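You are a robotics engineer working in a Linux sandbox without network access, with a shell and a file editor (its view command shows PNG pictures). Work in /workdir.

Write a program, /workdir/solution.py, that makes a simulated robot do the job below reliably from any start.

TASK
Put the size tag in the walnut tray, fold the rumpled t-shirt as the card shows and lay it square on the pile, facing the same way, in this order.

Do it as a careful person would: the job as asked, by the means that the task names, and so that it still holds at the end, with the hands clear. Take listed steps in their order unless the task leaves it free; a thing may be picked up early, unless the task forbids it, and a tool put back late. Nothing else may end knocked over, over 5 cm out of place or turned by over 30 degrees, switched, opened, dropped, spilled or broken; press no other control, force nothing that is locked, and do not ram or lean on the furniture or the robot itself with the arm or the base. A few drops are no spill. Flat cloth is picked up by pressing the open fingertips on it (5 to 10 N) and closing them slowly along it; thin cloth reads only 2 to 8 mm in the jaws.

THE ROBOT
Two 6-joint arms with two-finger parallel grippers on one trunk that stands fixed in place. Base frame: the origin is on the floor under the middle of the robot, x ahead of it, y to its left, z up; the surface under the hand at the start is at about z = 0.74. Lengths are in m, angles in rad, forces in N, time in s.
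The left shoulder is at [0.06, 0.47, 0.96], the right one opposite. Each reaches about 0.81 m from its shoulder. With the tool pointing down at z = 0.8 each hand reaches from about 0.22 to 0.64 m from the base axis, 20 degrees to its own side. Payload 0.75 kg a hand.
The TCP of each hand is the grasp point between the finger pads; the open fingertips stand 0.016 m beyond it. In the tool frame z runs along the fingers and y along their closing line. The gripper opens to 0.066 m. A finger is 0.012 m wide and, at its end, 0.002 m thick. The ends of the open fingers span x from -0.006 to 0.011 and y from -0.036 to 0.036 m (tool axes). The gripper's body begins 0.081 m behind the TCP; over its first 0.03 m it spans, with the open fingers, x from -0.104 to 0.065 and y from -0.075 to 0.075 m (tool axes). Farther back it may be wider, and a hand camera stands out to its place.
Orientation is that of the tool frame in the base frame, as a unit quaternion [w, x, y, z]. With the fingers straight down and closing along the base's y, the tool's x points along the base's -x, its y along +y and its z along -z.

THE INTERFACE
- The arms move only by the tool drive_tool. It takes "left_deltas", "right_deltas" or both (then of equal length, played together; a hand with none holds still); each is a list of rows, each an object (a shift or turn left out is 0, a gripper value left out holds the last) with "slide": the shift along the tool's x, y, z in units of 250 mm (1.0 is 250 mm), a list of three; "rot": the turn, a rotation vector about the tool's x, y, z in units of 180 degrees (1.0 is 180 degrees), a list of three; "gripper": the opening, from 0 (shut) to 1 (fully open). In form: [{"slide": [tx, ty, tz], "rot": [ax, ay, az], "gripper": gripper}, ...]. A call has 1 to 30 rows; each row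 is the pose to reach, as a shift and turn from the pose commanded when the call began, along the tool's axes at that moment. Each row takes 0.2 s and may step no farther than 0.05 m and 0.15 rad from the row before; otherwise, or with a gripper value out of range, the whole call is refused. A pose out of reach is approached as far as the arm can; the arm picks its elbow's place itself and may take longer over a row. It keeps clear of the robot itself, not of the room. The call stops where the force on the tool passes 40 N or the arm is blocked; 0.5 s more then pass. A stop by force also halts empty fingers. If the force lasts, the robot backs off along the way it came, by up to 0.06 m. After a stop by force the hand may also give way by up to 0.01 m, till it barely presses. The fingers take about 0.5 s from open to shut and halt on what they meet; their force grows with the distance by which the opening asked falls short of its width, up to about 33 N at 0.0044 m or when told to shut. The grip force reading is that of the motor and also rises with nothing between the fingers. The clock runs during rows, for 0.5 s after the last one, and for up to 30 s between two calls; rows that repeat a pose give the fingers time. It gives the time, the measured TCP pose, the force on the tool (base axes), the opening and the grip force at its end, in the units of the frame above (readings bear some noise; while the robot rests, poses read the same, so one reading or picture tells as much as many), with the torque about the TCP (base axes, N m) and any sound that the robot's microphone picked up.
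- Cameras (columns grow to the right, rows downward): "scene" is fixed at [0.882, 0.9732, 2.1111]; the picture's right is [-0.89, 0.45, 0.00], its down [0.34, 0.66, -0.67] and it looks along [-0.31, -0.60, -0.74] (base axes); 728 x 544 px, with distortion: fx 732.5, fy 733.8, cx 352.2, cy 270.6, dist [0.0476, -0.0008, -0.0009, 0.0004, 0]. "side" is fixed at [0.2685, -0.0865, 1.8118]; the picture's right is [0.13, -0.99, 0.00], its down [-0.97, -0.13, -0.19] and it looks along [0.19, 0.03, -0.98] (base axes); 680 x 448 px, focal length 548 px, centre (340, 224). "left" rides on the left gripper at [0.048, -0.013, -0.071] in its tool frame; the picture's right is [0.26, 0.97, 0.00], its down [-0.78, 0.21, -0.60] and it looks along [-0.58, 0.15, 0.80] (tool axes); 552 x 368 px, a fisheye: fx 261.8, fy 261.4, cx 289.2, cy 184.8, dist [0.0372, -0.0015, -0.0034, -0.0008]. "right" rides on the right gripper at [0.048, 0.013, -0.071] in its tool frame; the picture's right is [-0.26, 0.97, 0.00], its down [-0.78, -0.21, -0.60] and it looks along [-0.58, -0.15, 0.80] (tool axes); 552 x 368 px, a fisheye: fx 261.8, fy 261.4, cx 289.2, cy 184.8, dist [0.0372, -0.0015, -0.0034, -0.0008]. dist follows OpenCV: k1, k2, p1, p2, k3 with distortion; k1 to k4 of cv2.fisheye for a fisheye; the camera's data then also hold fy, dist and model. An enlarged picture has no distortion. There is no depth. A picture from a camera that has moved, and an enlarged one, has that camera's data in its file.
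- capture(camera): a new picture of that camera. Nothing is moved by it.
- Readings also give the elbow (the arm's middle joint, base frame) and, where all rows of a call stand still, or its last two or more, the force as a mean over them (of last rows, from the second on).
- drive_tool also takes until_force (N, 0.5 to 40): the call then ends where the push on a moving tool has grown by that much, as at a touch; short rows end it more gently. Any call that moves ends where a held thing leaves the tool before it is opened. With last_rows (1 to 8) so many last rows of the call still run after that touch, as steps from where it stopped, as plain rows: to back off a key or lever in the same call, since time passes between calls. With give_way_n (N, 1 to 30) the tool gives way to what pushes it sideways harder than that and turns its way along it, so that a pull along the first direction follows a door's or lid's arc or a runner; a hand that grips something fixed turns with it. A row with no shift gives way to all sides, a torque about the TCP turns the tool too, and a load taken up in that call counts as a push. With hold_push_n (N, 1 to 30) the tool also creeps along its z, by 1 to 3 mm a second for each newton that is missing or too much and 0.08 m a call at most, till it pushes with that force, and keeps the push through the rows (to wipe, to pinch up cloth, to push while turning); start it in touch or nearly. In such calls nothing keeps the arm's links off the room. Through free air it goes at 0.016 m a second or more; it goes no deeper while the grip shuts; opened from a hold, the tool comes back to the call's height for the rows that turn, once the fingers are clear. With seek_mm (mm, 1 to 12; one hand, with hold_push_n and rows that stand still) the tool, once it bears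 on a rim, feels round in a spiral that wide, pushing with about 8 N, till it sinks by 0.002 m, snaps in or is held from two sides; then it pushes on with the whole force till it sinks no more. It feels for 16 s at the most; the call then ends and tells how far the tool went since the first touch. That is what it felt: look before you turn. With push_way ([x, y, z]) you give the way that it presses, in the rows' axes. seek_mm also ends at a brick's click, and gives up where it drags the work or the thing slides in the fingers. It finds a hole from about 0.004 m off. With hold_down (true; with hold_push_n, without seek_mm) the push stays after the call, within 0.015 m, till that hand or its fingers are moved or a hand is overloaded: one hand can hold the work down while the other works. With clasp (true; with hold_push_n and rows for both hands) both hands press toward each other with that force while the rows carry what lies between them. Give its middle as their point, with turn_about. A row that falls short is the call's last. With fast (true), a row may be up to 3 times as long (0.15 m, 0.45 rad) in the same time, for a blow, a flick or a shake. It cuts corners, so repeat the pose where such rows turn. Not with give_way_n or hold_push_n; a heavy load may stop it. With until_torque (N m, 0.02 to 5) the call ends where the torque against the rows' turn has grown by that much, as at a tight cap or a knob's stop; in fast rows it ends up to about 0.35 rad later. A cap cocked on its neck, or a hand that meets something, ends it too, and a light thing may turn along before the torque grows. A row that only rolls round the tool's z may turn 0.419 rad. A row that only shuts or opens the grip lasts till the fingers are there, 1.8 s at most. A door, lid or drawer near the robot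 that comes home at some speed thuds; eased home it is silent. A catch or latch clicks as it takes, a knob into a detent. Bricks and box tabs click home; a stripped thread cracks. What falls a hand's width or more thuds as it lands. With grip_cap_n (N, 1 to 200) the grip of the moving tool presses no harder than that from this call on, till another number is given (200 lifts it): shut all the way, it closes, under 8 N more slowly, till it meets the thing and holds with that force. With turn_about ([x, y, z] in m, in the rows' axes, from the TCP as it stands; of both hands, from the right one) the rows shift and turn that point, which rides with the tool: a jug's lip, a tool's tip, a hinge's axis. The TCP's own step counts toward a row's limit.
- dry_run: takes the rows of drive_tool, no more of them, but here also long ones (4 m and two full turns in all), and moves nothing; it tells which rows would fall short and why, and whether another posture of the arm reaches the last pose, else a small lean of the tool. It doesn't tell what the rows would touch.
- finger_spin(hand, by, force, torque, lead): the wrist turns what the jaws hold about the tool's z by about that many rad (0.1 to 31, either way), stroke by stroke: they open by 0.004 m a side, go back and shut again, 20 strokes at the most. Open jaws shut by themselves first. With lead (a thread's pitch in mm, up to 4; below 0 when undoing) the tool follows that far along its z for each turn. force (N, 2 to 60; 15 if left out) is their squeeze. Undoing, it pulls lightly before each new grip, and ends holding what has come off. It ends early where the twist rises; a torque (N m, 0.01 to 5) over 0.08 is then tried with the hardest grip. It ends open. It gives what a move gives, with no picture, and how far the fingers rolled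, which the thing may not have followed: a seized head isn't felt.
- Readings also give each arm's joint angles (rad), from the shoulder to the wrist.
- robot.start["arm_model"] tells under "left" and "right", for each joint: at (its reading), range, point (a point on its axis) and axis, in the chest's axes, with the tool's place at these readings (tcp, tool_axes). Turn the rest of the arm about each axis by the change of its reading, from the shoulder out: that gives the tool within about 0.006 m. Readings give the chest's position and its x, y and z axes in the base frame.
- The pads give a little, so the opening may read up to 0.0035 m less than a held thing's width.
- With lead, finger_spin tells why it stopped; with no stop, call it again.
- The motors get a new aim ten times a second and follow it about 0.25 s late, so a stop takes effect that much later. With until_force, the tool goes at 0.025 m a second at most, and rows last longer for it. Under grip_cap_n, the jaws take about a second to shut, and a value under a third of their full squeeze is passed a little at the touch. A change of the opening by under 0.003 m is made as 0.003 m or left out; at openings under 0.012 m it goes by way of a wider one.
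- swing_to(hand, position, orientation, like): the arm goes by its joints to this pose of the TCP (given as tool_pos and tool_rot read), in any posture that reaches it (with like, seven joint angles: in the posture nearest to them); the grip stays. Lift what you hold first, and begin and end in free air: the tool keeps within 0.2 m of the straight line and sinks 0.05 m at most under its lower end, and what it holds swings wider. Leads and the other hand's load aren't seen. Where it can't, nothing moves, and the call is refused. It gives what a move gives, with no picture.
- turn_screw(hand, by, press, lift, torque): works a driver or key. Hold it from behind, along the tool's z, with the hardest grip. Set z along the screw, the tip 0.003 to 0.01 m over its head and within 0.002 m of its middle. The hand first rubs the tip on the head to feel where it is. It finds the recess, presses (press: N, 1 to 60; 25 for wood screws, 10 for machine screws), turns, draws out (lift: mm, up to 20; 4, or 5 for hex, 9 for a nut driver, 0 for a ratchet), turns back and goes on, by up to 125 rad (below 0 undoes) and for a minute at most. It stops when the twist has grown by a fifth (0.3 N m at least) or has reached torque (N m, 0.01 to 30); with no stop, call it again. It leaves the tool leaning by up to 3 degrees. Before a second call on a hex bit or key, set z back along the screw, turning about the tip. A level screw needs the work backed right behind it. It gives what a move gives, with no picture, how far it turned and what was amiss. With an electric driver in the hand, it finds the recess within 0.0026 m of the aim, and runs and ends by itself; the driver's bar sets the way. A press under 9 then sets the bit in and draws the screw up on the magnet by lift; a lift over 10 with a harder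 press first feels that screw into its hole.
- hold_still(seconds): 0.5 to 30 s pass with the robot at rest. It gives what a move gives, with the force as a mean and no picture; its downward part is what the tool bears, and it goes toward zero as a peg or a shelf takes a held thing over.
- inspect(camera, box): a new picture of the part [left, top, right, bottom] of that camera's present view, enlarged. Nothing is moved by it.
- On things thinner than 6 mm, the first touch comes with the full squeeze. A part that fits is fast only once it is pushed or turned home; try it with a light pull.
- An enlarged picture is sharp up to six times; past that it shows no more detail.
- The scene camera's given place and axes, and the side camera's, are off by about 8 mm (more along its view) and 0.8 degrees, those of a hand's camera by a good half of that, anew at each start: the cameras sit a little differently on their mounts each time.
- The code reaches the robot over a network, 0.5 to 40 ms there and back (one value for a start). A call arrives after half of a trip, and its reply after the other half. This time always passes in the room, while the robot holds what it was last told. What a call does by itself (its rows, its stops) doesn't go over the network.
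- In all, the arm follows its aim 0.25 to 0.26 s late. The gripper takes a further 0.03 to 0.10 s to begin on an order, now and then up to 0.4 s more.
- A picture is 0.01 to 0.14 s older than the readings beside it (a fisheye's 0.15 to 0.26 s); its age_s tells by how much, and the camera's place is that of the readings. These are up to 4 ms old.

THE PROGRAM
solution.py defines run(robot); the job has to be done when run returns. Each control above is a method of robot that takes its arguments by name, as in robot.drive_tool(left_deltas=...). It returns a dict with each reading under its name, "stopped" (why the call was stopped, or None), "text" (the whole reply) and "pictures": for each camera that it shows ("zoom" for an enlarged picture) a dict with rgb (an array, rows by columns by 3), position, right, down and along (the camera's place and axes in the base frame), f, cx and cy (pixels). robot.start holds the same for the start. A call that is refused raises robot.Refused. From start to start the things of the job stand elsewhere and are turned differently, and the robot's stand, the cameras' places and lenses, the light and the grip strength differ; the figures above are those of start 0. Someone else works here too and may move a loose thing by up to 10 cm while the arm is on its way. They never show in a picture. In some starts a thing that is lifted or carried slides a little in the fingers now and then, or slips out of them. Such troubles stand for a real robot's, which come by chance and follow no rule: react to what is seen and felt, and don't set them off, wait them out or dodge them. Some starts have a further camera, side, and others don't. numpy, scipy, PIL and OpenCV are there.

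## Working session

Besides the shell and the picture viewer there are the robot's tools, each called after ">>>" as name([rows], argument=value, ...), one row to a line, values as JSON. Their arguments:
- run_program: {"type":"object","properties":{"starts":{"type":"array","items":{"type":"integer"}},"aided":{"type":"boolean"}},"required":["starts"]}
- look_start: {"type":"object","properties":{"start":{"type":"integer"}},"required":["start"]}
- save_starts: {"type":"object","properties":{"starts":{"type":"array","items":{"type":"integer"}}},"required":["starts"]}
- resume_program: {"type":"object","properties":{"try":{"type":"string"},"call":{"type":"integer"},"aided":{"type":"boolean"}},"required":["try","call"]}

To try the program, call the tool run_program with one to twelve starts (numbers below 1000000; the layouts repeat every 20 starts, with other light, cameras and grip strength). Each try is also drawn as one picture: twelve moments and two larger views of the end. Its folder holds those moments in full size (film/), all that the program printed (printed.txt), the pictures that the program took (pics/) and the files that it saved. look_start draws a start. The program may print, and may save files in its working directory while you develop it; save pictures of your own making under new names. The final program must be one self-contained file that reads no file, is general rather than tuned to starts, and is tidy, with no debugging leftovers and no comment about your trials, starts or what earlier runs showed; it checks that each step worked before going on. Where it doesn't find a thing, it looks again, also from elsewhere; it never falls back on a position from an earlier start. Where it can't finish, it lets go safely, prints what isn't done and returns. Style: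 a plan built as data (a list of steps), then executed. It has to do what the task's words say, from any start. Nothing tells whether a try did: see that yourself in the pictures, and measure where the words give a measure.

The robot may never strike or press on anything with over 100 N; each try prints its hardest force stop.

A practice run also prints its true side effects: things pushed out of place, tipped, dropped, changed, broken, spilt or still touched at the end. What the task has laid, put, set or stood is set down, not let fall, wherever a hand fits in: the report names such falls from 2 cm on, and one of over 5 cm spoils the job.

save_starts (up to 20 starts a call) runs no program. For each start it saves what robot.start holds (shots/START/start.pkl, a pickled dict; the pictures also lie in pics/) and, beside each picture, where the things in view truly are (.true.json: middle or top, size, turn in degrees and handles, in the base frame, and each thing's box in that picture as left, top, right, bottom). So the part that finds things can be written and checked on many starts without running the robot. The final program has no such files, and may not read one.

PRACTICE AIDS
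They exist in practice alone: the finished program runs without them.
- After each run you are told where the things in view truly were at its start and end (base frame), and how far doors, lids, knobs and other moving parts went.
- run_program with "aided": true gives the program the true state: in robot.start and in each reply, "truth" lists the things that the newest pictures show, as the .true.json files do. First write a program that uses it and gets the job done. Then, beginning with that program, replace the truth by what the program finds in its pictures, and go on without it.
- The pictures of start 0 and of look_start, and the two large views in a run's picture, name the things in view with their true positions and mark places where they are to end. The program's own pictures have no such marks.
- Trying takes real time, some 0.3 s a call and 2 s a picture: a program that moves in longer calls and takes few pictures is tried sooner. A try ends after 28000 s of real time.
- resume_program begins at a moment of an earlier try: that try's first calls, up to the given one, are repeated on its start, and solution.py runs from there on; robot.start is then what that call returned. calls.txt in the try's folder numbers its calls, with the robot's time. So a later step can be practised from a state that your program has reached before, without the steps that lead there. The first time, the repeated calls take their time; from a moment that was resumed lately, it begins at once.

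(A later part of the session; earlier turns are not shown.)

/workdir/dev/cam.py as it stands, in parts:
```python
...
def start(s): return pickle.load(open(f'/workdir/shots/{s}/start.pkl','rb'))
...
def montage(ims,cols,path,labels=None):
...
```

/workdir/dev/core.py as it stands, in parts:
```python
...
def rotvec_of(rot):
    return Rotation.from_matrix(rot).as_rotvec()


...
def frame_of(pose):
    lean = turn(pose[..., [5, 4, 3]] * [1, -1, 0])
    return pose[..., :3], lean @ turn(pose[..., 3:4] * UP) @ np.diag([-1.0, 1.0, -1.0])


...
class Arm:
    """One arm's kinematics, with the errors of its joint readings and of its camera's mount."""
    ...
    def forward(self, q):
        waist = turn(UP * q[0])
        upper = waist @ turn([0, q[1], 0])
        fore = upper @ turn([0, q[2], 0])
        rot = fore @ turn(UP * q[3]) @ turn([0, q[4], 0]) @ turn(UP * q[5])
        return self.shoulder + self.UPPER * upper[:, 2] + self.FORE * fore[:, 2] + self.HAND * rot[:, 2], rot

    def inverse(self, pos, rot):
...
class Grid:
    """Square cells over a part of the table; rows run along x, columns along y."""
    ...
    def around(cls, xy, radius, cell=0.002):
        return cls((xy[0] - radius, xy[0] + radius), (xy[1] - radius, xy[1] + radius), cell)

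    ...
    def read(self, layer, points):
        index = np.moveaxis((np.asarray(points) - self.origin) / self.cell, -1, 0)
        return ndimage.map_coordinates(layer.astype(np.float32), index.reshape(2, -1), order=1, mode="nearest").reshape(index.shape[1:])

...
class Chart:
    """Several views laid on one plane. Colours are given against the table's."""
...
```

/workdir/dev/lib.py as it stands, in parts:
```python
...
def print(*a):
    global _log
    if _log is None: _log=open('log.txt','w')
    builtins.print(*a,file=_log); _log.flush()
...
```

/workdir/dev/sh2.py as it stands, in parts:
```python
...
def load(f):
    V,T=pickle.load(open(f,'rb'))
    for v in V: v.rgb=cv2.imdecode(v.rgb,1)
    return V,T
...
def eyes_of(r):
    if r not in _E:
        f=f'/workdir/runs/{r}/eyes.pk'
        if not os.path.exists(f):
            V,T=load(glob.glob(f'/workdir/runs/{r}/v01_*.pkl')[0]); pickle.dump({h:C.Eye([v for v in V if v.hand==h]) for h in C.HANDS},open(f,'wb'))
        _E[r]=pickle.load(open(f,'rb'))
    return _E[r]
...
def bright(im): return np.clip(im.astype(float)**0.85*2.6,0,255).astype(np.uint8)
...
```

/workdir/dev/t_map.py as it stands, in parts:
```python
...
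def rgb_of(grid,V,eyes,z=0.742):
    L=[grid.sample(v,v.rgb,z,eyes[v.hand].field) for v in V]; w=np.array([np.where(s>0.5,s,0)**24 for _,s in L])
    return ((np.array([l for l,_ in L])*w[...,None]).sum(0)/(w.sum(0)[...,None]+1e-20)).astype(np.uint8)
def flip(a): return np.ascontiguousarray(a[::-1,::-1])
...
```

```bash
cd /workdir/dev; python3 dig.py 026 fetch 145 151 156 158 159 150 | cut -c1-1500
```

```text
026_start145 
 fetch@180 pile .442 -.434 -19.5 .211 .18 .538 -.465 -18.7 .96 v09_fetch T .45 -.436 .771 -109.0 .46 -.434 .75 -112.0 push right .442 -.434 -19.5 5 .383 -.353 -.305 1 .405 -.12 -.2 pushed -.000 -.000 -.010 -.005 -.012 .005 7.5 -1.4 -3.6 pile .359 -.343 -7.2 .21 .18 .461 -.353 -6.0 .96 v10_fetch T .367 -.345 .771 -97.0 .376 -.348 .75 -100.0 FAIL 
 fetch@206 push right .359 -.343 -7.2 1 .405 -.12 -.3 <STOPPED drive_tool 215.8 stopped in row 6 (right hand): the force on the tool passed its limit at 40 N (the readings are> pushed -.022 -.207 -.002 .142 -.038 .013 -1.1 -.3 -.9 PRINT After trying to bring the pile within reach of both hands the pile is not to be seen. FAIL 
 fetch@232 push right .405 -.12 -17.2 2 .367 -.108 -.3 0 .405 -.12 -.3 pushed .002 -.011 -.013 -.026 -.021 -.015 13.6 5.8 -1.4 pile .385 .090 .6 .257 .139 .347 .014 -91.6 .74 v13_fetch T .371 -.313 .771 -95.0 .379 -.324 .75 -98.0 FAIL 
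 fetch@252 push left .385 .090 .6 3 .405 -.12 -.1 pushed -.002 -.001 -.001 .008 . -.007 -6.5 6.0 1.6 pile .442 .085 1.2 .257 .125 .547 -.024 -79.3 .6 v14_fetch T .371 -.313 .771 -95.0 .379 -.324 .75 -98.0 FAIL 
 fetch@268 push left .442 .085 1.2 3 .405 -.12 -.3 pushed -.002 -.001 -.003 .002 -.002 -.009 -7.6 8.6 2.3 pile .46 .067 -.4 .192 .16 .618 .137 7.8 .66 v15_fetch T .371 -.313 .771 -95.0 .379 -.324 .75 -98.0 FAIL
026_start151 
 fetch@187 pile .384 -.344 -27.2 .211 .181 .476 -.388 -26.8 .96 v08_fetch T .391 -.343 .771 -117.0 .4 -.34 .75 -120.0 push right .384 -.344 -27.2 5 .353 -.281 -.499 1 .405 -.12 -.3 pushed -.002 .003 -.006 -.004 -.016 .015 3.9 -.9 -4.0 pile .332 -.267 -17.2 .211 .181 .430 -.295 -16.2 .96 v09_fetch T .337 -.266 .771 -107.0 .345 -.263 .75 -109.0 FAIL 
 fetch@212 push right .332 -.267 -17.2 1 .405 -.12 -.4 <STOPPED drive_tool 221.0 stopped in row 7 (right hand): the force on the tool passed its limit at 40 N (the readings are> pushed -.062 -.111 .000 -.037 .020 .006 1.2 1.2 -1.8 pile .348 -.232 -21.4 .209 .178 .445 -.261 -21.6 .93 v10_fetch T .353 -.226 .771 -113.0 .357 -.229 .75 -114.0 FAIL 
 fetch@229 push right .348 -.232 -21.4 1 .405 -.12 -.4 <STOPPED drive_tool 236.9 stopped in row 6 (right hand): the force on the tool passed its limit at 40 N (the readings are> pushed -.056 -.101 -.002 -.037 .001 -.008 1.1 .3 -1.2 pile .350 -.220 -21.4 .211 .18 .447 -.250 -21.8 .93 v11_fetch T .356 -.214 .771 -113.0 .36 -.217 .75 -114.0 FAIL 
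 fetch@245 push right .350 -.220 -21.4 1 .402 -.118 -.4 pushed -.004 -.005 -.005 -.004 -.009 -.011 -3.7 -2.5 2.6 pile .405 -.120 -20.5 .212 .18 .500 -.154 -20.6 .96 v12_fetch T .409 -.118 .771 -111.0 .413 -.122 .75 -112.0 OK
026_start156 
 fetch@206 pile .409 -.532 3.4 .208 .178 .510 -.523 4.0 .96 v09_fetch T .404 -.533 .771 -87.0 .415 -.527 .75 -89.0 push right .409 -.532 3.4 1 .405 -.12 -.3 <STOPPED drive_tool 224.9 stopped in row 13 (right hand): the force on the tool passed its limit at 40 N (the readings ar> pushed .014 -.140 .001 .268 -.101 .016 -3.3 -.2 .6 pile .395 -.247 .9 .207 .175 .497 -.239 .2 .96 v10_fetch T .39 -.248 .771 -91.0 .402 -.252 .75 -90.0 FAIL 
 fetch@233 push right .395 -.247 .9 1 .405 -.12 -.2 pushed .002 -.010 -.001 -.023 -.003 -.004 -4.3 -7.2 9.9 pile .409 -.122 -9.7 .21 .177 .509 -.137 -9.8 .96 v11_fetch T .404 -.125 .771 -101.0 .415 -.137 .75 -101.0 FAIL 
 fetch@250 push right .409 -.122 -9.7 5 .382 -.093 -.183 4 .405 -.120 -.236 pushed .002 -.012 -.012 -.020 -.017 -.013 8.6 3.8 -3.6 pile .362 -.085 -11.8 .202 .183 .458 -.102 -8.8 .96 v12_fetch T .352 -.091 .771 -100.0 .363 -.103 .75 -100.0 FAIL 
 fetch@268 push right .362 -.085 -11.8 4 .395 -.128 -.289 pushed -.009 -.003 -.011 .02 -.009 -.025 3.8 10.0 -2.8 pile .397 -.124 -11.6 .204 .181 .496 -.139 -8.5 .96 v13_fetch T .391 -.131 .771 -99.0 .397 -.141 .75 -99.0 OK
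026_start158 
 fetch@198 pile .474 -.422 -29.9 .21 .18 .563 -.47 -29.5 .96 v09_fetch T .478 -.421 .771 -120.0 .486 -.418 .75 -123.0 push right .474 -.422 -29.9 2 .381 -.385 -.241 1 .405 -.12 -.3 pushed -.006 -.003 -.010 -.011 -.033 -.001 8.8 .3 -3.2 pile .359 -.366 -11.0 .21 .179 .460 -.384 -10.5 .96 v10_fetch T .364 -.365 .771 -101.0 .372 -.366 .75 -104.0 FAIL 
 fetch@226 push right .359 -.366 -11.0 1 .405 -.12 -.3 <STOPPED drive_tool 235.0 stopped in row 8 (right hand): the force on the tool passed its limit at 40 N (the readings are> pushed -.021 -.185 -.002 .139 -.062 .013 .8 .2 -.8 pile .372 -.293 -5.5 .211 .181 .474 -.294 -5.9 .96 v11_fetch T .376 -.288 .771 -97.0 .386 -.296 .75 -97.0 FAIL 
 fetch@243 push right .372 -.293 -5.5 1 .405 -.12 -.3 <STOPPED drive_tool 252.0 stopped in row 7 (right hand): the force on the tool passed its limit at 40 N (the readings are> pushed -.011 -.142 -.001 .131 -.056 .007 1.5 .0 -1.1 pile .377 -.251 -6.1 .211 .178 .479 -.253 -6.5 .96 v12_fetch T .382 -.245 .771 -97.0 .392 -.255 .75 -98.0 FAIL 
 fetch@260 push right .377 -.251 -6.1 1 .405 -.12 -.3 pushed .002 -.008 .001 -.020 .001 -.009 -2.2 -4.3 4.8 pile .412 -.119 -15.1 .212 .18 .509 -.144 -15.2 .96 v13_fetch T .414 -.119 .771 -106.0 .422 -.128 .75 -107.0 OK
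026_start159 
 fetch@188 pile .508 -.401 -2.1 .209 .179 .610 -.403 -1.7 .96 v09_fetch T .514 -.405 .771 -92.0 .524 -.404 .75 -95.0 push right .508 -.401 -2.1 5 .382 -.303 -.036 1 .407 -.118 -.3 pushed -.002 .000 -.012 -.003 -.023 .009 7.7 -.3 -3.9 pile .357 -.302 2.5 .211 .179 .460 -.295 2.8 .96 v10_fetch T .363 -.305 .771 -88.0 .371 -.3 .75 -91.0 FAIL 
 fetch@216 push right .357 -.302 2.5 1 .396 -.116 -.3 <STOPPED drive_tool 224.9 stopped in row 7 (right hand): the force on the tool passed its limit at 40 N (the readings are> pushed -.015 -.152 -.001 .179 -.069 .030 -4.0 .1 .9 pile .359 -.258 -3.3 .209 .179 .462 -.256 -3.4 .96 v11_fetch T .366 -.258 .771 -94.0 .373 -.267 .75 -96.0 FAIL 
 fetch@233 push right .359 -.258 -3.3 1 .395 -.115 -.3 pushed -.004 -.004 -.006 -.012 -.010 -.011 -3.6 -4.8 3.6 pile .398 -.118 -14.0 .211 .177 .498 -.141 -13.8 .96 v12_fetch T .405 -.122 .771 -104.0 .411 -.129 .75 -107.0 OK
026_start150 
 fetch@190 pile .542 -.373 -10.8 .21 .179 .642 -.39 -10.1 .96 v09_fetch T .553 -.374 .771 -101.0 .563 -.377 .75 -103.0 push right .542 -.373 -10.8 5 .385 -.220 -.112 1 .405 -.12 -.3 <STOPPED drive_tool 207.5 stopped in row 2 (right hand): the force on the tool passed its limit at 40 N (the readings are> pushed .186 -.182 .033 -.070 .275 -.188 -6.4 .7 .3 pile .544 -.357 -10.9 .206 .149 .638 -.378 -5.7 .56 v10_fetch T .553 -.374 .771 -101.0 .563 -.377 .75 -103.0 FAIL 
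 fetch@216 push right .544 -.357 -10.9 1 .553 -.318 -.302 5 .405 -.12 -.3 pushed -.004 -.014 -.012 -.029 -.019 -.006 6.7 -3.8 -.3 pile .554 -.324 -15.3 .21 .179 .652 -.348 -14.8 .96 v11_fetch T .565 -.324 .771 -105.0 .573 -.33 .75 -106.0 FAIL 
 fetch@233 push right .554 -.324 -15.3 5 .402 -.123 -.3 pushed -.004 -.006 -.011 -.009 -.031 -.015 7.6 3.4 -3.9 pile .369 -.129 -5.0 .211 .178 .471 -.138 -5.7 .95 v12_fetch T .379 -.129 .771 -96.0 .389 -.136 .75 -97.0 FAIL 
 fetch@252 push right .369 -.129 -5.0 0 .403 -.135 -.229 pushed -.009 -.001 -.001 .021 -.006 -.005 -4.6 -6.9 7.8 pile .404 -.132 -13.1 .211 .179 .503 -.151 -12.2 .96 v13_fetch T .414 -.135 .771 -103.0 .412 -.138 .75 -102.0 FAIL 
 fetch@269 push right .404 -.132 -13.1 1 .407 -.120 -.276 pushed -.004 -.008 -.004 -.002 -.016 -.014 -4.6 -6.6 9.8 pile .408 -.124 -13.4 .209 .178 .506 -.145 -12.8 .96 v14_fetch T .417 -.125 .771 -103.0 .416 -.129 .75 -103.0 OK
```

```bash
cd /workdir/dev; grep -n -B3 -A3 'STOP' ../runs/026_start151/log.txt | cut -c1-520 | head -60; cat devkit.py | wc
```

```text
59-result fetch False
60-step fetch 212.3
61-push right Box([ 0.3319 -0.2674], -17.2, [0.208 0.18 ]) [(1, array([ 0.4049, -0.12  , -0.4   ]))] goal Box([ 0.405 -0.12 ], -17.2, [0.208 0.18 ]) [ 0.3034 -0.3593  0.7711  1.2701  0.1185  0.382 ] [ 0.3674 -0.2086  0.7711  1.1708  0.1558  0.3684] 1
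62:  STOPPED drive_tool 221.0 stopped in row 7 (right hand): the force on the tool passed its limit at 40 N (the readings are from after the stop); the commanded pose is now the measured one
63-pushed [-0.0624 -0.111   0.0001 -0.037   0.0204  0.0062] [1.2, 1.2, -1.8]
64-see pile Box([ 0.3479 -0.2321], -21.4, [0.209 0.178]) Box([ 0.4451 -0.2609], -21.6, [0. 0.]) 0.93 v10_fetch | truth [0.353, -0.226, 0.771] yaw -113.0 tilt 0 [0.357, -0.229, 0.75] yaw -114.0 tilt 0
65-result fetch False
66-step fetch 228.8
67-push right Box([ 0.3479 -0.2321], -21.4, [0.208 0.18 ]) [(1, array([ 0.4049, -0.12  , -0.4   ]))] goal Box([ 0.405 -0.12 ], -17.2, [0.208 0.18 ]) [ 0.3128 -0.3216  0.7711  1.1967  0.1462  0.3723] [ 0.3675 -0.2086  0.7711  1.1708  0.1558  0.3684] 1
68:  STOPPED drive_tool 236.9 stopped in row 6 (right hand): the force on the tool passed its limit at 40 N (the readings are from after the stop); the commanded pose is now the measured one
69-pushed [-0.0556 -0.101  -0.0021 -0.0366  0.0013 -0.0081] [1.1, 0.3, -1.2]
70-see pile Box([ 0.3497 -0.2201], -21.4, [0.211 0.18 ]) Box([ 0.4469 -0.2503], -21.8, [0. 0.]) 0.93 v11_fetch | truth [0.356, -0.214, 0.771] yaw -113.0 tilt 0 [0.36, -0.217, 0.75] yaw -114.0 tilt 0
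71-result fetch False
    183     793   13874
```

```bash
cd /workdir/dev; cat > /tmp/a1.py <<'E'
import re,glob,numpy as np,core as C
from core import *
arm=Arm('right')
np.set_printoptions(precision=2,suppress=True,linewidth=200)
for f in sorted(glob.glob('/workdir/runs/02[356]_start*/log.txt')):
    L=open(f).read().split('\n')
    for i,l in enumerate(L):
        if l.startswith('push right'):
            try:
                arrs=re.findall(r'\[([-\d. e]+)\]',l); P=[np.array(a.split(),float) for a in arrs if len(a.split())==6]
            except Exception: continue
            if len(P)<2: continue
            stop='STOPPED' in L[i+1]
            j=i+1+stop
            if not L[j].startswith('pushed'): continue
            d=np.array(re.search(r'\[([-\d. e]+)\]',L[j])[1].split(),float)
            face=re.search(r'\[\((\d)',l)
            if stop or (face and face[1]=='1'):
                e=P[1]+d
                print(f.split('/')[3],face and face[1],'STOP' if stop else '    ',P[0][:2],P[1][:2],e[:2],'q0',arm.inverse(*frame_of(P[0])),'qe',arm.inverse(*frame_of(e)))
E
PYTHONPATH=. python3 /tmp/a1.py | cut -c1-190; python3 - <<'E'
import pickle
s=pickle.load(open('/workdir/shots/0/start.pkl','rb'))
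for j in s['arm_model']['right']['joints'] if 'joints' in s['arm_model']['right'] else [s['arm_model']['right']]: print(j)
E
```

```text
{'at': [0.75712, 0.31974, 0.0, 1.42035, 0.00419, 1.41773, 0.75136], 'range': [[-3.05433, 3.05433], [-1.81514, 1.22173], [0.0, 0.0], [0.03491, 3.10669], [-3.05433, 3.05433], [-1.8326, 2.19911], [-3.05433, 3.05433]], 'point': [[0.06, -0.47, -0.048], [0.06, -0.47, 0.0], [0.06, -0.47, 0.0], [0.1696, -0.3664, 0.2661], [0.3129, -0.231, 0.2324], [0.3846, -0.1633, 0.2155], [0.3831, -0.1642, 0.1108]], 'axis': [[0.0, 0.0, 1.0], [-0.6868, 0.7269, 0.0], [0.0, 0.0, 0.0], [-0.6868, 0.7269, 0.0], [0.7165, 0.677, -0.1685], [-0.6863, 0.7273, 0.004], [-0.0146, -0.0082, -0.9999]], 'slides': [False, False, False, False, False, False, False], 'tcp': [0.3817, -0.165, 0.0158], 'tool_axes': [[-0.9999, -0.0042, 0.0139], [-0.0043, 1.0, -0.0082], [-0.0138, -0.0082, -0.9999]]}Traceback (most recent call last):
  File "/tmp/a1.py", line 1, in <module>
    import re,glob,numpy as np,core as C
  File "/workdir/dev/core.py", line 10, in <module>
    import cv2
ModuleNotFoundError: No module named 'cv2'
```

```bash
cd /workdir/dev; grep -n '' ../runs/026_start151/calls.txt | awk -F'[ \t]+' '{print}' | sed -n '1,3p' | cut -c1-300; grep -n -i 'stop' ../runs/026_start151/calls.txt | cut -c1-400; ls ../runs/026_start151/film
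```

```text
1:1 1.6 s drive_tool
2:2 1.7 s capture
3:3 1.7 s capture
00_0s.png
01_40s.png
02_60s.png
03_85s.png
04_108s.png
05_140s.png
06_170s.png
07_212s.png
08_250s.png
09_315s.png
10_377s.png
11_446s.png
```

```bash
cd /workdir/dev; echo $PYTHONPATH; PYTHONPATH=.:$PYTHONPATH python3 /tmp/a1.py | cut -c1-190
```

```text
023_start104 None STOP [ 0.39 -0.03] [ 0.54 -0.21] [ 0.48 -0.13] q0 [ 1.05  1.11  0.96 -0.4   1.04  1.57] qe [ 0.79  1.01  1.18 -0.4   0.81  1.28]
023_start105 None STOP [ 0.29 -0.44] [ 0.33 -0.44] [ 0.3  -0.44] q0 [0.11 0.39 2.36 0.   0.39 0.45] qe [0.11 0.43 2.3  0.02 0.43 0.39]
026_start140 1      [ 0.53 -0.5 ] [ 0.4  -0.22] [ 0.4  -0.22] q0 [-0.2   1.03  1.1   0.34  1.27 -2.34] qe [ 0.49  0.72  1.8   0.72  0.52 -1.59]
026_start140 1      [ 0.39 -0.22] [ 0.39 -0.21] [ 0.39 -0.22] q0 [ 0.49  0.66  1.87  0.75  0.47 -1.58] qe [ 0.51  0.67  1.87  0.77  0.45 -1.55]
026_start142 1      [ 0.5  -0.42] [ 0.39 -0.21] [ 0.38 -0.21] q0 [-0.04  0.93  1.32  0.36  1.16 -2.37] qe [ 0.52  0.67  1.88  0.78  0.45 -1.54]
026_start144 1      [ 0.41 -0.33] [ 0.38 -0.21] [ 0.38 -0.21] q0 [ 0.18  0.68  1.83  0.63  0.73 -2.04] qe [ 0.54  0.64  1.92  0.82  0.39 -1.49]
026_start145 1 STOP [ 0.35 -0.44] [ 0.38 -0.21] [ 0.35 -0.42] q0 [-0.16  0.52  2.18  0.76  0.6  -2.27] qe [-0.09  0.52  2.18  0.83  0.55 -2.25]
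026_start148 1      [ 0.41 -0.37] [ 0.39 -0.21] [ 0.39 -0.22] q0 [ 0.07  0.67  1.86  0.62  0.73 -2.1 ] qe [ 0.52  0.66  1.89  0.75  0.43 -1.5 ]
026_start149 1      [ 0.5 -0.5] [ 0.53 -0.44] [ 0.53 -0.44] q0 [-0.24  0.81  1.57  0.57  0.8  -1.87] qe [-0.1   0.84  1.51  0.59  0.78 -1.72]
026_start149 1      [ 0.42 -0.5 ] [ 0.48 -0.46] [ 0.48 -0.46] q0 [-0.25  0.57  2.05  0.89  0.43 -1.78] qe [-0.14  0.7   1.8   0.73  0.55 -1.66]
026_start150 5 STOP [ 0.62 -0.45] [ 0.47 -0.29] [ 0.65 -0.48] q0 [-0.03  1.35  0.43  0.17  1.54 -2.38] qe [-0.04  1.36  0.29  0.08  1.52 -2.38]
026_start150 1      [ 0.53 -0.45] [ 0.52 -0.41] [ 0.52 -0.42] q0 [-0.13  0.87  1.45  0.53  0.88 -1.86] qe [-0.06  0.86  1.51  0.56  0.77 -1.71]
026_start150 1      [ 0.38 -0.23] [ 0.38 -0.21] [ 0.38 -0.22] q0 [ 0.51  0.64  1.92  0.78  0.42 -1.53] qe [ 0.53  0.65  1.92  0.75  0.4  -1.43]
026_start151 1 STOP [ 0.3  -0.36] [ 0.37 -0.21] [ 0.3  -0.32] q0 [ 0.16  0.42  2.39  1.2   0.38 -2.25] qe [ 0.35  0.43  2.38  1.48  0.29 -2.21]
026_start151 1 STOP [ 0.31 -0.32] [ 0.37 -0.21] [ 0.31 -0.31] q0 [ 0.33  0.44  2.34  1.28  0.32 -2.1 ] qe [ 0.39  0.45  2.33  1.33  0.28 -2.03]
026_start151 1      [ 0.31 -0.31] [ 0.36 -0.21] [ 0.36 -0.21] q0 [ 0.37  0.45  2.32  1.27  0.3  -2.05] qe [ 0.61  0.62  1.99  0.79  0.29 -1.3 ]
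026_start156 1 STOP [ 0.41 -0.63] [ 0.38 -0.21] [ 0.39 -0.35] q0 [-0.58  0.81  1.57  0.37  1.05 -2.44] qe [ 0.12  0.6   1.99  0.73  0.61 -2.04]
026_start156 1      [ 0.4  -0.34] [ 0.39 -0.21] [ 0.39 -0.22] q0 [ 0.14  0.63  1.95  0.7   0.64 -2.03] qe [ 0.5   0.66  1.88  0.75  0.45 -1.51]
026_start156 1      [ 0.42 -0.67] [ 0.41 -0.63] [ 0.41 -0.63] q0 [-0.65  0.87  1.45  0.33  1.12 -2.47] qe [-0.59  0.84  1.56  0.36  1.06 -2.44]
026_start157 1      [ 0.36 -0.54] [ 0.38 -0.21] [ 0.37 -0.22] q0 [-0.45  0.62  1.95  0.47  0.84 -2.47] qe [ 0.56  0.64  1.94  0.79  0.37 -1.42]
026_start158 1 STOP [ 0.34 -0.46] [ 0.38 -0.21] [ 0.36 -0.4 ] q0 [-0.25  0.51  2.2   0.76  0.6  -2.3 ] qe [-0.01  0.53  2.16  0.83  0.55 -2.16]
026_start158 1 STOP [ 0.36 -0.39] [ 0.38 -0.21] [ 0.37 -0.35] q0 [ 0.01  0.54  2.12  0.79  0.58 -2.15] qe [ 0.14  0.55  2.12  0.85  0.51 -2.03]
026_start158 1      [ 0.37 -0.35] [ 0.38 -0.21] [ 0.38 -0.22] q0 [ 0.15  0.55  2.1   0.83  0.54 -2.04] qe [ 0.54  0.63  1.93  0.75  0.38 -1.39]
026_start159 1 STOP [ 0.36 -0.4 ] [ 0.37 -0.21] [ 0.35 -0.36] q0 [-0.02  0.56  2.09  0.7   0.64 -2.23] qe [ 0.11  0.53  2.16  0.9   0.53 -2.15]
026_start159 1      [ 0.35 -0.35] [ 0.37 -0.21] [ 0.36 -0.21] q0 [ 0.13  0.53  2.14  0.83  0.54 -2.12] qe [ 0.58  0.64  1.96  0.8   0.35 -1.41]
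```

```bash
cd /workdir/dev; cat > /tmp/a2.py <<'E'
import numpy as np,core as C
from core import *
arm=Arm('right')
np.set_printoptions(precision=1,suppress=True,linewidth=200)
def jac(q):
    p,R=arm.forward(q); J=np.zeros((6,6))
    for i in range(6):
        d=np.zeros(6); d[i]=1e-5; p2,R2=arm.forward(q+d); J[:3,i]=(p2-p)/1e-5; J[3:,i]=rotvec_of(R2@R.T)/1e-5
    return J
for name,q in [('145',[-0.09,0.52,2.18,0.83,0.55,-2.25]),('151',[0.35,0.43,2.38,1.48,0.29,-2.21]),('156',[0.12,0.6,1.99,0.73,0.61,-2.04]),('end',[0.56,0.64,1.94,0.79,0.37,-1.42]),('mid',[0.5,0.8,1.5,0,0.9,0.5])]:
    M=np.linalg.inv(jac(np.array(q))).T
    print(name); print(M[:3])
E
PYTHONPATH=.:$PYTHONPATH python3 /tmp/a2.py; grep -h -B2 -A1 STOPPED ../runs/02[356]_start*/log.txt | grep -A2 -B1 STOPPED | grep -v '^push' | cut -c1-170 | head -70
```

```text
145
[[ 0.3  1.7 -3.7 -2.3  1.3  3. ]
 [ 3.6 -0.2  0.3  1.8 -1.2  1.7]
 [-0.  -3.6  0.1 -4.2  2.4  5. ]]
151
[[ -1.5   1.4  -3.3  -7.6   0.7   6.4]
 [  4.2   0.5  -1.2   1.2  -1.3   2.8]
 [ -0.   -4.5   0.1 -14.7   0.4  15.3]]
156
[[-0.4  1.9 -3.9 -2.1  1.7  2.1]
 [ 3.   0.2 -0.5  0.6 -0.9  2.3]
 [-0.  -3.   0.  -2.9  2.2  3.5]]
end
[[-1.6  1.6 -3.4 -3.1  1.9  1.9]
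 [ 2.5  1.  -2.1 -2.4 -0.1  4.8]
 [-0.  -3.   0.1 -5.3  2.   5.6]]
mid
[[-1.1  2.1 -4.2 -0.1  2.1 -1. ]
 [ 2.   1.2 -2.3  0.1  1.1  1.9]
 [-0.  -2.2 -0.1 -0.   2.3 -0. ]]
press {'left': (array([ 0.0014, -0.0016,  0.0021]), 0.0041, [0.5, 2.7, 16.2]), 'right': (array([0.0027, 0.0009, 0.0029]), 0.0049, [-2.8, -6.1, 19.6])}
  STOPPED drive_tool 114.4 stopped in row 1 (right hand): the force on the tool passed its limit at 44 N (the readings are from after the stop); the commanded pose is now
pinch 115.2 {'left': (0.0031, array([-0.0047, -0.0019,  0.002 ])), 'right': (0.0026, array([-0.0068,  0.0018,  0.003 ]))}
--
--
pinch 142.4 {'left': (0.0022, array([ 0.0014, -0.0008,  0.003 ])), 'right': (0.0017, array([0.0021, 0.0017, 0.002 ]))}
  STOPPED drive_tool 144.3 stopped in row 4 (left hand): the held thing left the tool; the commanded pose is now the measured one
draped False [0.001, 0.0017] {'left': array([-0.0516, -0.0272,  0.0715,  0.1915, -0.0262,  0.0208]), 'right': array([-0.0054, -0.0205,  0.0672,  0.1914, -0.0646,  0.1146]
--
--
  STOPPED drive_tool 300.8 stopped in row 10 (right hand): the force on the tool passed its limit at 40 N (the readings are from after the stop); the commanded pose is no
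--
--
  STOPPED drive_tool 293.4 stopped in row 4 (right hand): the force on the tool passed its limit at 40 N (the readings are from after the stop); the commanded pose is now
--
--
pinch 227.9 {'left': (0.0048, array([ 0.0034, -0.0021,  0.0028])), 'right': (0.0032, array([0.0032, 0.0031, 0.0023]))}
  STOPPED drive_tool 230.3 stopped in row 4 (right hand): the held thing left the tool; the commanded pose is now the measured one
draped False [0.0042, 0.001] {'left': array([ 0.0039, -0.0015,  0.0857,  0.0461, -0.0105, -0.0638]), 'right': array([ 0.0139, -0.0042,  0.0794,  0.0449, -0.0146,  0.0615]
--
--
pinch 316.6 {'left': (0.0035, array([ 0.0006, -0.0015,  0.0022])), 'right': (0.0051, array([0.0004, 0.0015, 0.0013]))}
  STOPPED drive_tool 324.3 stopped in row 2 (right hand): the force on the tool passed its limit at 40 N (the readings are from after the stop); the commanded pose is now
draped False [0.0035, 0.0032] {'left': array([-0.0184, -0.0017,  0.0009,  0.0024,  0.2214, -0.08  ]), 'right': array([-0.0209,  0.0021, -0.0026,  0.005 ,  0.418 ,  0.2042
--
--
pinch 350.9 {'left': (0.0042, array([-0.0002, -0.0037,  0.002 ])), 'right': (0.0035, array([-0.0017,  0.0033,  0.0017]))}
  STOPPED drive_tool 358.9 stopped in row 3 (right hand): the force on the tool passed its limit at 40 N (the readings are from after the stop); the commanded pose is now
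draped False [0.0032, 0.0032] {'left': array([-0.0214, -0.005 ,  0.0017, -0.0121,  0.2115, -0.0817]), 'right': array([-0.0256,  0.0011, -0.001 , -0.0013,  0.4027,  0.1974
--
--
press {'left': (array([ 0.0037, -0.0002,  0.0021]), 0.0041, [-0.4, 4.6, 19.3]), 'right': (array([0.0017, 0.0012, 0.0024]), 0.0044, [0.1, -1.6, 14.2])}
  STOPPED drive_tool 100.0 stopped in row 1 (left hand): the force on the tool passed its limit at 40 N (the readings are from after the stop); the commanded pose is now 
pinch 100.7 {'left': (0.0023, array([-0.0084, -0.0027,  0.0019])), 'right': (0.0035, array([-0.0066,  0.0027,  0.0025]))}
--
--
pinch 100.6 {'left': (0.0026, array([-0.0008, -0.0034,  0.0017])), 'right': (0.0041, array([ 0.0029, -0.0004,  0.0009]))}
  STOPPED drive_tool 109.7 stopped in row 7 (left hand): the force on the tool passed its limit at 40 N (the readings are from after the stop); the commanded pose is now 
draped False [0.0022, 0.0041] {'left': array([-0.0185, -0.0077, -0.0017, -0.0081,  0.5001, -0.2486]), 'right': array([-0.0139,  0.0064,  0.0002,  0.0023,  0.5172,  0.2617
--
--
took right 0.039 [-0.001   0.0013 -0.002   0.001   0.0066  0.0146]
  STOPPED drive_tool 40.8 stopped in row 12 (right hand): the held thing left the tool; the commanded pose is now the measured one
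  note 40.8 ['heard: thud']
--
--
pinch 141.4 {'left': (0.0079, array([ 0.0033, -0.0023,  0.0027])), 'right': (0.0024, array([-0.0018, -0.0005,  0.0015]))}
  STOPPED drive_tool 149.7 stopped in row 4 (right hand): the force on the tool passed its limit at 40 N (the readings are from after the stop); the commanded pose is now
draped False [0.002, 0.0024] {'left': array([-0.0079, -0.0058,  0.0022, -0.0006,  0.1888, -0.0042]), 'right': array([-0.0112,  0.0036, -0.003 ,  0.0004,  0.1381,  0.041 ]
--
--
pinch 105.4 {'left': (0.0024, array([ 0.0004, -0.0032,  0.0011])), 'right': (0.0031, array([0.0017, 0.0029, 0.003 ]))}
  STOPPED drive_tool 113.7 stopped in row 5 (left hand): the force on the tool passed its limit at 40 N (the readings are from after the stop); the commanded pose is now 
draped False [0.0024, 0.0031] {'left': array([-0.0212, -0.0062, -0.0026, -0.0078,  0.4717, -0.2336]), 'right': array([-0.0195,  0.0049,  0.0027, -0.0027,  0.4827,  0.2324
--
--
bears [ 0.0005  0.0019 -0.0074  0.0022  0.0146  0.0154] [-9.9, -4.1, 32.9]
  STOPPED drive_tool 176.8 stopped in row 2 (right hand): the force on the tool passed its limit at 47 N (the readings are from after the stop); the commanded pose is now
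slid [-0.0151 -0.2183 -0.0057 -0.175   0.0202  0.0202] [-0.0151 -0.2183 -0.0057 -0.175   0.0202  0.0202] [4.4, 3.3, 5.5]
--
--
took right 0.0387 [-0.0013  0.0013 -0.0024 -0.0007  0.0033  0.0097]
  STOPPED drive_tool 38.1 stopped in row 9 (right hand): the held thing left the tool; the commanded pose is now the measured one
  note 38.1 ['heard: thud']
--
--
pinch 132.3 {'left': (0.0024, array([ 0.0009, -0.0005,  0.0015])), 'right': (0.0048, array([0.0008, 0.0022, 0.0024]))}
  STOPPED drive_tool 141.0 stopped in row 5 (left hand): the force on the tool passed its limit at 40 N (the readings are from after the stop); the commanded pose is now 
draped False [0.0024, 0.0042] {'left': array([-0.009 , -0.0046, -0.0041, -0.0059,  0.5459, -0.2751]), 'right': array([-0.0093,  0.0065, -0.0031,  0.0047,  0.5586,  0.2807
--
```

```bash
cd /workdir/dev; sed -n '/^class Spy/,/^def /p' devkit.py | cut -c1-260 | head -50; ls ../runs/026_start151/ | tr '\n' ' '; ls ../runs/026_start151/pics | wc -l
```

```text
class Spy:
    """wraps the robot: keeps the newest truth and logs stops"""
    def __init__(s,r): s.r=r; s.start=r.start; s.Refused=r.Refused; s.T=things(r.start.get('truth'))
    def __getattr__(s,n):
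        f=getattr(s.r,n)
        def g(**k):
            o=f(**k); s.T.update(things(o.get('truth')))
            if o.get('stopped'): log('  STOPPED',n,o['clock'],o['stopped'])
            if n=='drive_tool':
                extra=[l for l in o['text'].split('\n') if l and not l.startswith(('left_','right_','chest','clock','left joints','right joints','stopped','stops so far','truth'))]
                if extra: log('  note',o['clock'],str(extra)[:300])
            return o
        return g
def save(name,obj): pickle.dump(obj,open(name+'.pkl','wb'))
calls.txt film film.png log.txt pics printed.txt solution.py v01_survey.pkl v02_pass.pkl v03_stow.pkl v04_spread.pkl v05_spread.pkl v06_hem.pkl v07_side.pkl v08_fetch.pkl v09_fetch.pkl v10_fetch.pkl v11_fetch.pkl v12_fetch.pkl v13_lay.pkl v14_lay.pkl v15_pile.pkl v16_pile.pkl v17_tray.pkl v18_park.pkl z_before5_side.pkl z_before6_side.pkl z_end_scene.pkl z_end_side.pkl z_hang1_scene.pkl z_hang1_side.pkl z_hang2_side.pkl z_hang3_side.pkl z_hang4_side.pkl z_hang5_side.pkl z_hang6_side.pkl z_hang7_side.pkl z_lay1_scene.pkl z_lay1_side.pkl z_lay2_side.pkl z_lay3_side.pkl z_lay4_scene.pkl z_lay4_side.pkl z_lay5_side.pkl z_lay6_side.pkl z_lay7_scene.pkl z_lay7_side.pkl z_turn1_scene.pkl z_turn1_side.pkl z_turn2_side.pkl z_turn3_side.pkl z_turn4_side.pkl z_turn5_side.pkl z_turn6_side.pkl z_turn7_side.pkl 198
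```

```bash
cd /workdir/dev; python3 dig.py 026 survey,pass,stow,clear 148 | cut -c1-2500; python3 dig.py 026 survey,clear,tray 142 | cut -c1-1500; ls ../runs/026_start148/v*.pkl | tr '\n' ' ' | sed 's#../runs/026_start148/##g'; echo;  ls ../runs/026_start142/v*.pkl | tr '\n' ' ' | sed 's#../runs/026_start142/##g'
```

```text
026_start148 
 survey@0 s0.78 s0.8 survey .198 .6 .749 .003 8.3 .2 .434 .518 -.355 -2.2 .208 .178 .349 .354 -79.1 .129 .125 .497 -.351 -87.4 OK 
 pass@17 spot .28 -.08 .0 s0.81 hover .500 -.349 -86.0 v01_survey T .501 -.35 .791 -86.0 took right .039 .001 .002 -.000 .004 .002 .015 <STOPPED drive_tool 46.1 stopped in row 6 (right hand): the held thing left the tool; the commanded pose is now the measu> put right .0 .181 -.219 .119 1.348 -.021 -.001 .0 -.2 .3 s0.38 PRINT After trying to bring the size tag within reach of the tray the tray is not to be seen. FAIL 
 pass@71 s0.38 PRINT After trying to bring the size tag within reach of the tray the tray is not to be seen. FAIL 
 pass@95 s0.38 PRINT After trying to bring the size tag within reach of the tray the tray is not to be seen. FAIL 
 pass@120 s0.38 PRINT After trying to bring the size tag within reach of the tray the tray is not to be seen. FAIL 
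 stow@144 s0.38 hover None v13_pass T .491 -.341 .791 -93.0 PRINT Trying to put the size tag in the tray the size tag was missed. tray .349 .354 -79.4 v14_stow T .351 .353 .751 -79.0 .491 -.341 .791 -93.0 s0.38 PRINT After trying to put the size tag in the tray the tray is not to be seen. FAIL 
 pass@180 s0.38 PRINT After trying to bring the size tag within reach of the tray the tray is not to be seen. FAIL 
 stow@204 s0.38 hover None v19_pass T .491 -.341 .791 -93.0 PRINT Trying to put the size tag in the tray the size tag was missed. tray .349 .354 -79.4 v20_stow T .351 .353 .751 -79.0 .491 -.341 .791 -93.0 s0.38 PRINT After trying to put the size tag in the tray the tray is not to be seen. FAIL 
 pass@240 s0.38 PRINT After trying to bring the size tag within reach of the tray the tray is not to be seen. FAIL 
 stow@264 s0.38 hover None v25_pass T .491 -.341 .791 -93.0 PRINT Trying to put the size tag in the tray the size tag was missed. tray .349 .354 -79.5 v26_stow T .351 .353 .751 -79.0 .491 -.341 .791 -93.0 s0.38 PRINT After trying to put the size tag in the tray the tray is not to be seen. FAIL 
 pass@299 s0.38 PRINT After trying to bring the size tag within reach of the tray the tray is not to be seen. FAIL 
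 stow@323 s0.38 hover None v31_pass T .491 -.341 .791 -93.0 PRINT Trying to put the size tag in the tray the size tag was missed. tray .349 .354 -79.5 v32_stow T .351 .353 .751 -79.0 .491 -.341 .791 -93.0 s0.38 PRINT After trying to put the size tag in the tray the tray is not to be seen. FAIL 
 clear@358 took tray .004 .000 -.002 -. .002 .002 -.005 put tray .004 -.005 -.004 -.000 -.008 -.002 -.006 -5.6 -1.2 7.6 tray .374 .386 -79.8 v35_clear T .376 .385 .751 -80.0 .491 -.341 .791 -93.0 OK
026_start142 
 survey@0 s0.72 s0.74 survey .195 .6 .794 .088 5.1 .2 .435 .423 -.303 31.0 .208 .179 .435 .408 75.6 .126 .112 .404 -.312 -52.6 OK 
 clear@129 OK 
 tray@444 PRINT After trying to put the tray back in its place the tray is not to be seen. FAIL 
 tray@459 PRINT After trying to put the tray back in its place the tray is not to be seen. FAIL 
 tray@474 PRINT After trying to put the tray back in its place the tray is not to be seen. FAIL
v01_survey.pkl v02_pass.pkl v03_pass.pkl v04_pass.pkl v05_pass.pkl v06_pass.pkl v07_pass.pkl v08_pass.pkl v09_pass.pkl v10_pass.pkl v11_pass.pkl v12_pass.pkl v13_pass.pkl v14_stow.pkl v15_stow.pkl v16_stow.pkl v17_pass.pkl v18_pass.pkl v19_pass.pkl v20_stow.pkl v21_stow.pkl v22_stow.pkl v23_pass.pkl v24_pass.pkl v25_pass.pkl v26_stow.pkl v27_stow.pkl v28_stow.pkl v29_pass.pkl v30_pass.pkl v31_pass.pkl v32_stow.pkl v33_stow.pkl v34_stow.pkl v35_clear.pkl v36_spread.pkl v37_spread.pkl v38_hem.pkl v39_side.pkl v40_fetch.pkl v41_fetch.pkl v42_fetch.pkl v43_fetch.pkl v44_lay.pkl v45_lay.pkl v46_pile.pkl v47_pile.pkl v48_pile.pkl v49_pile.pkl v50_pile.pkl v51_tray.pkl v52_tray.pkl v53_park.pkl 
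v01_survey.pkl v02_pass.pkl v03_stow.pkl v04_stow.pkl v05_pass.pkl v06_stow.pkl v07_spread.pkl v08_spread.pkl v09_hem.pkl v10_side.pkl v11_fetch.pkl v12_fetch.pkl v13_fetch.pkl v14_lay.pkl v15_lay.pkl v16_pile.pkl v17_pile.pkl v18_pile.pkl v19_pile.pkl v20_tray.pkl v21_tray.pkl v22_tray.pkl v23_tray.pkl v24_tray.pkl v25_tray.pkl v26_park.pkl 
```

```bash
cd /workdir/dev; cat > /tmp/a3.py <<'E'
from sh2 import *
from core import *
ims=[];lab=[]
for r,f,z,c,rad in [('026_start148','v02_pass',0.80,(0.49,-0.34),0.19),('026_start148','v03_pass',0.758,(0.35,0.35),0.19),('026_start142','v20_tray',0.758,(0.435,0.408),0.19),('026_start142','v21_tray',0.758,(0.435,0.408),0.19)]:
    V,T=load(f'/workdir/runs/{r}/{f}.pkl'); g=Grid.around(c,rad,0.0012); E=eyes_of(r)
    ims.append(bright(flip(rgb_of(g,V,E,z)))); lab.append(r[-3:]+f)
    ch=Chart(g,V,E,z)
    ims.append(flip(np.uint8(np.dstack([np.clip(128+ch.green*400,0,255)]*3)))); lab.append('green')
    ims.append(flip(np.uint8(np.dstack([np.clip(128+ch.light*100,0,255)]*3)))); lab.append('light')
    wood = ch.seen & (ch.green < -0.09) & (ch.light < -0.25)
    ims.append(flip(np.uint8(np.dstack([wood*255]*3)))); lab.append('wood')
    print(r,f,T.get('size tag'),T.get('walnut tray'))
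montage(ims,4,'/workdir/v/a.png',lab)
E
PYTHONPATH=.:$PYTHONPATH python3 /tmp/a3.py
```

```text
026_start148 v02_pass {'name': 'size tag', 'centre': [0.491, -0.341, 0.791], 'size': [0.09, 0.04, 0.018], 'yaw': -93.0, 'tilt': 0, 'foot_top_z': [0.782, 0.8]} {'name': 'walnut tray', 'centre': [0.351, 0.353, 0.751], 'size': [0.13, 0.13, 0.022], 'yaw': -79.0, 'tilt': 0, 'foot_top_z': [0.74, 0.762]}
026_start148 v03_pass {'name': 'size tag', 'centre': [0.491, -0.341, 0.791], 'size': [0.09, 0.04, 0.018], 'yaw': -93.0, 'tilt': 0, 'foot_top_z': [0.782, 0.8]} {'name': 'walnut tray', 'centre': [0.351, 0.353, 0.751], 'size': [0.13, 0.13, 0.022], 'yaw': -79.0, 'tilt': 0, 'foot_top_z': [0.74, 0.762]}
026_start142 v20_tray {'name': 'size tag', 'centre': [0.429, 0.398, 0.754], 'size': [0.09, 0.04, 0.018], 'yaw': -18.0, 'tilt': 0, 'foot_top_z': [0.745, 0.763]} {'name': 'walnut tray', 'centre': [0.437, 0.401, 0.751], 'size': [0.13, 0.13, 0.022], 'yaw': -106.0, 'tilt': 0, 'foot_top_z': [0.74, 0.762]}
026_start142 v21_tray {'name': 'size tag', 'centre': [0.429, 0.398, 0.754], 'size': [0.09, 0.04, 0.018], 'yaw': -18.0, 'tilt': 0, 'foot_top_z': [0.745, 0.763]} {'name': 'walnut tray', 'centre': [0.437, 0.401, 0.751], 'size': [0.13, 0.13, 0.022], 'yaw': -106.0, 'tilt': 0, 'foot_top_z': [0.74, 0.762]}
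```

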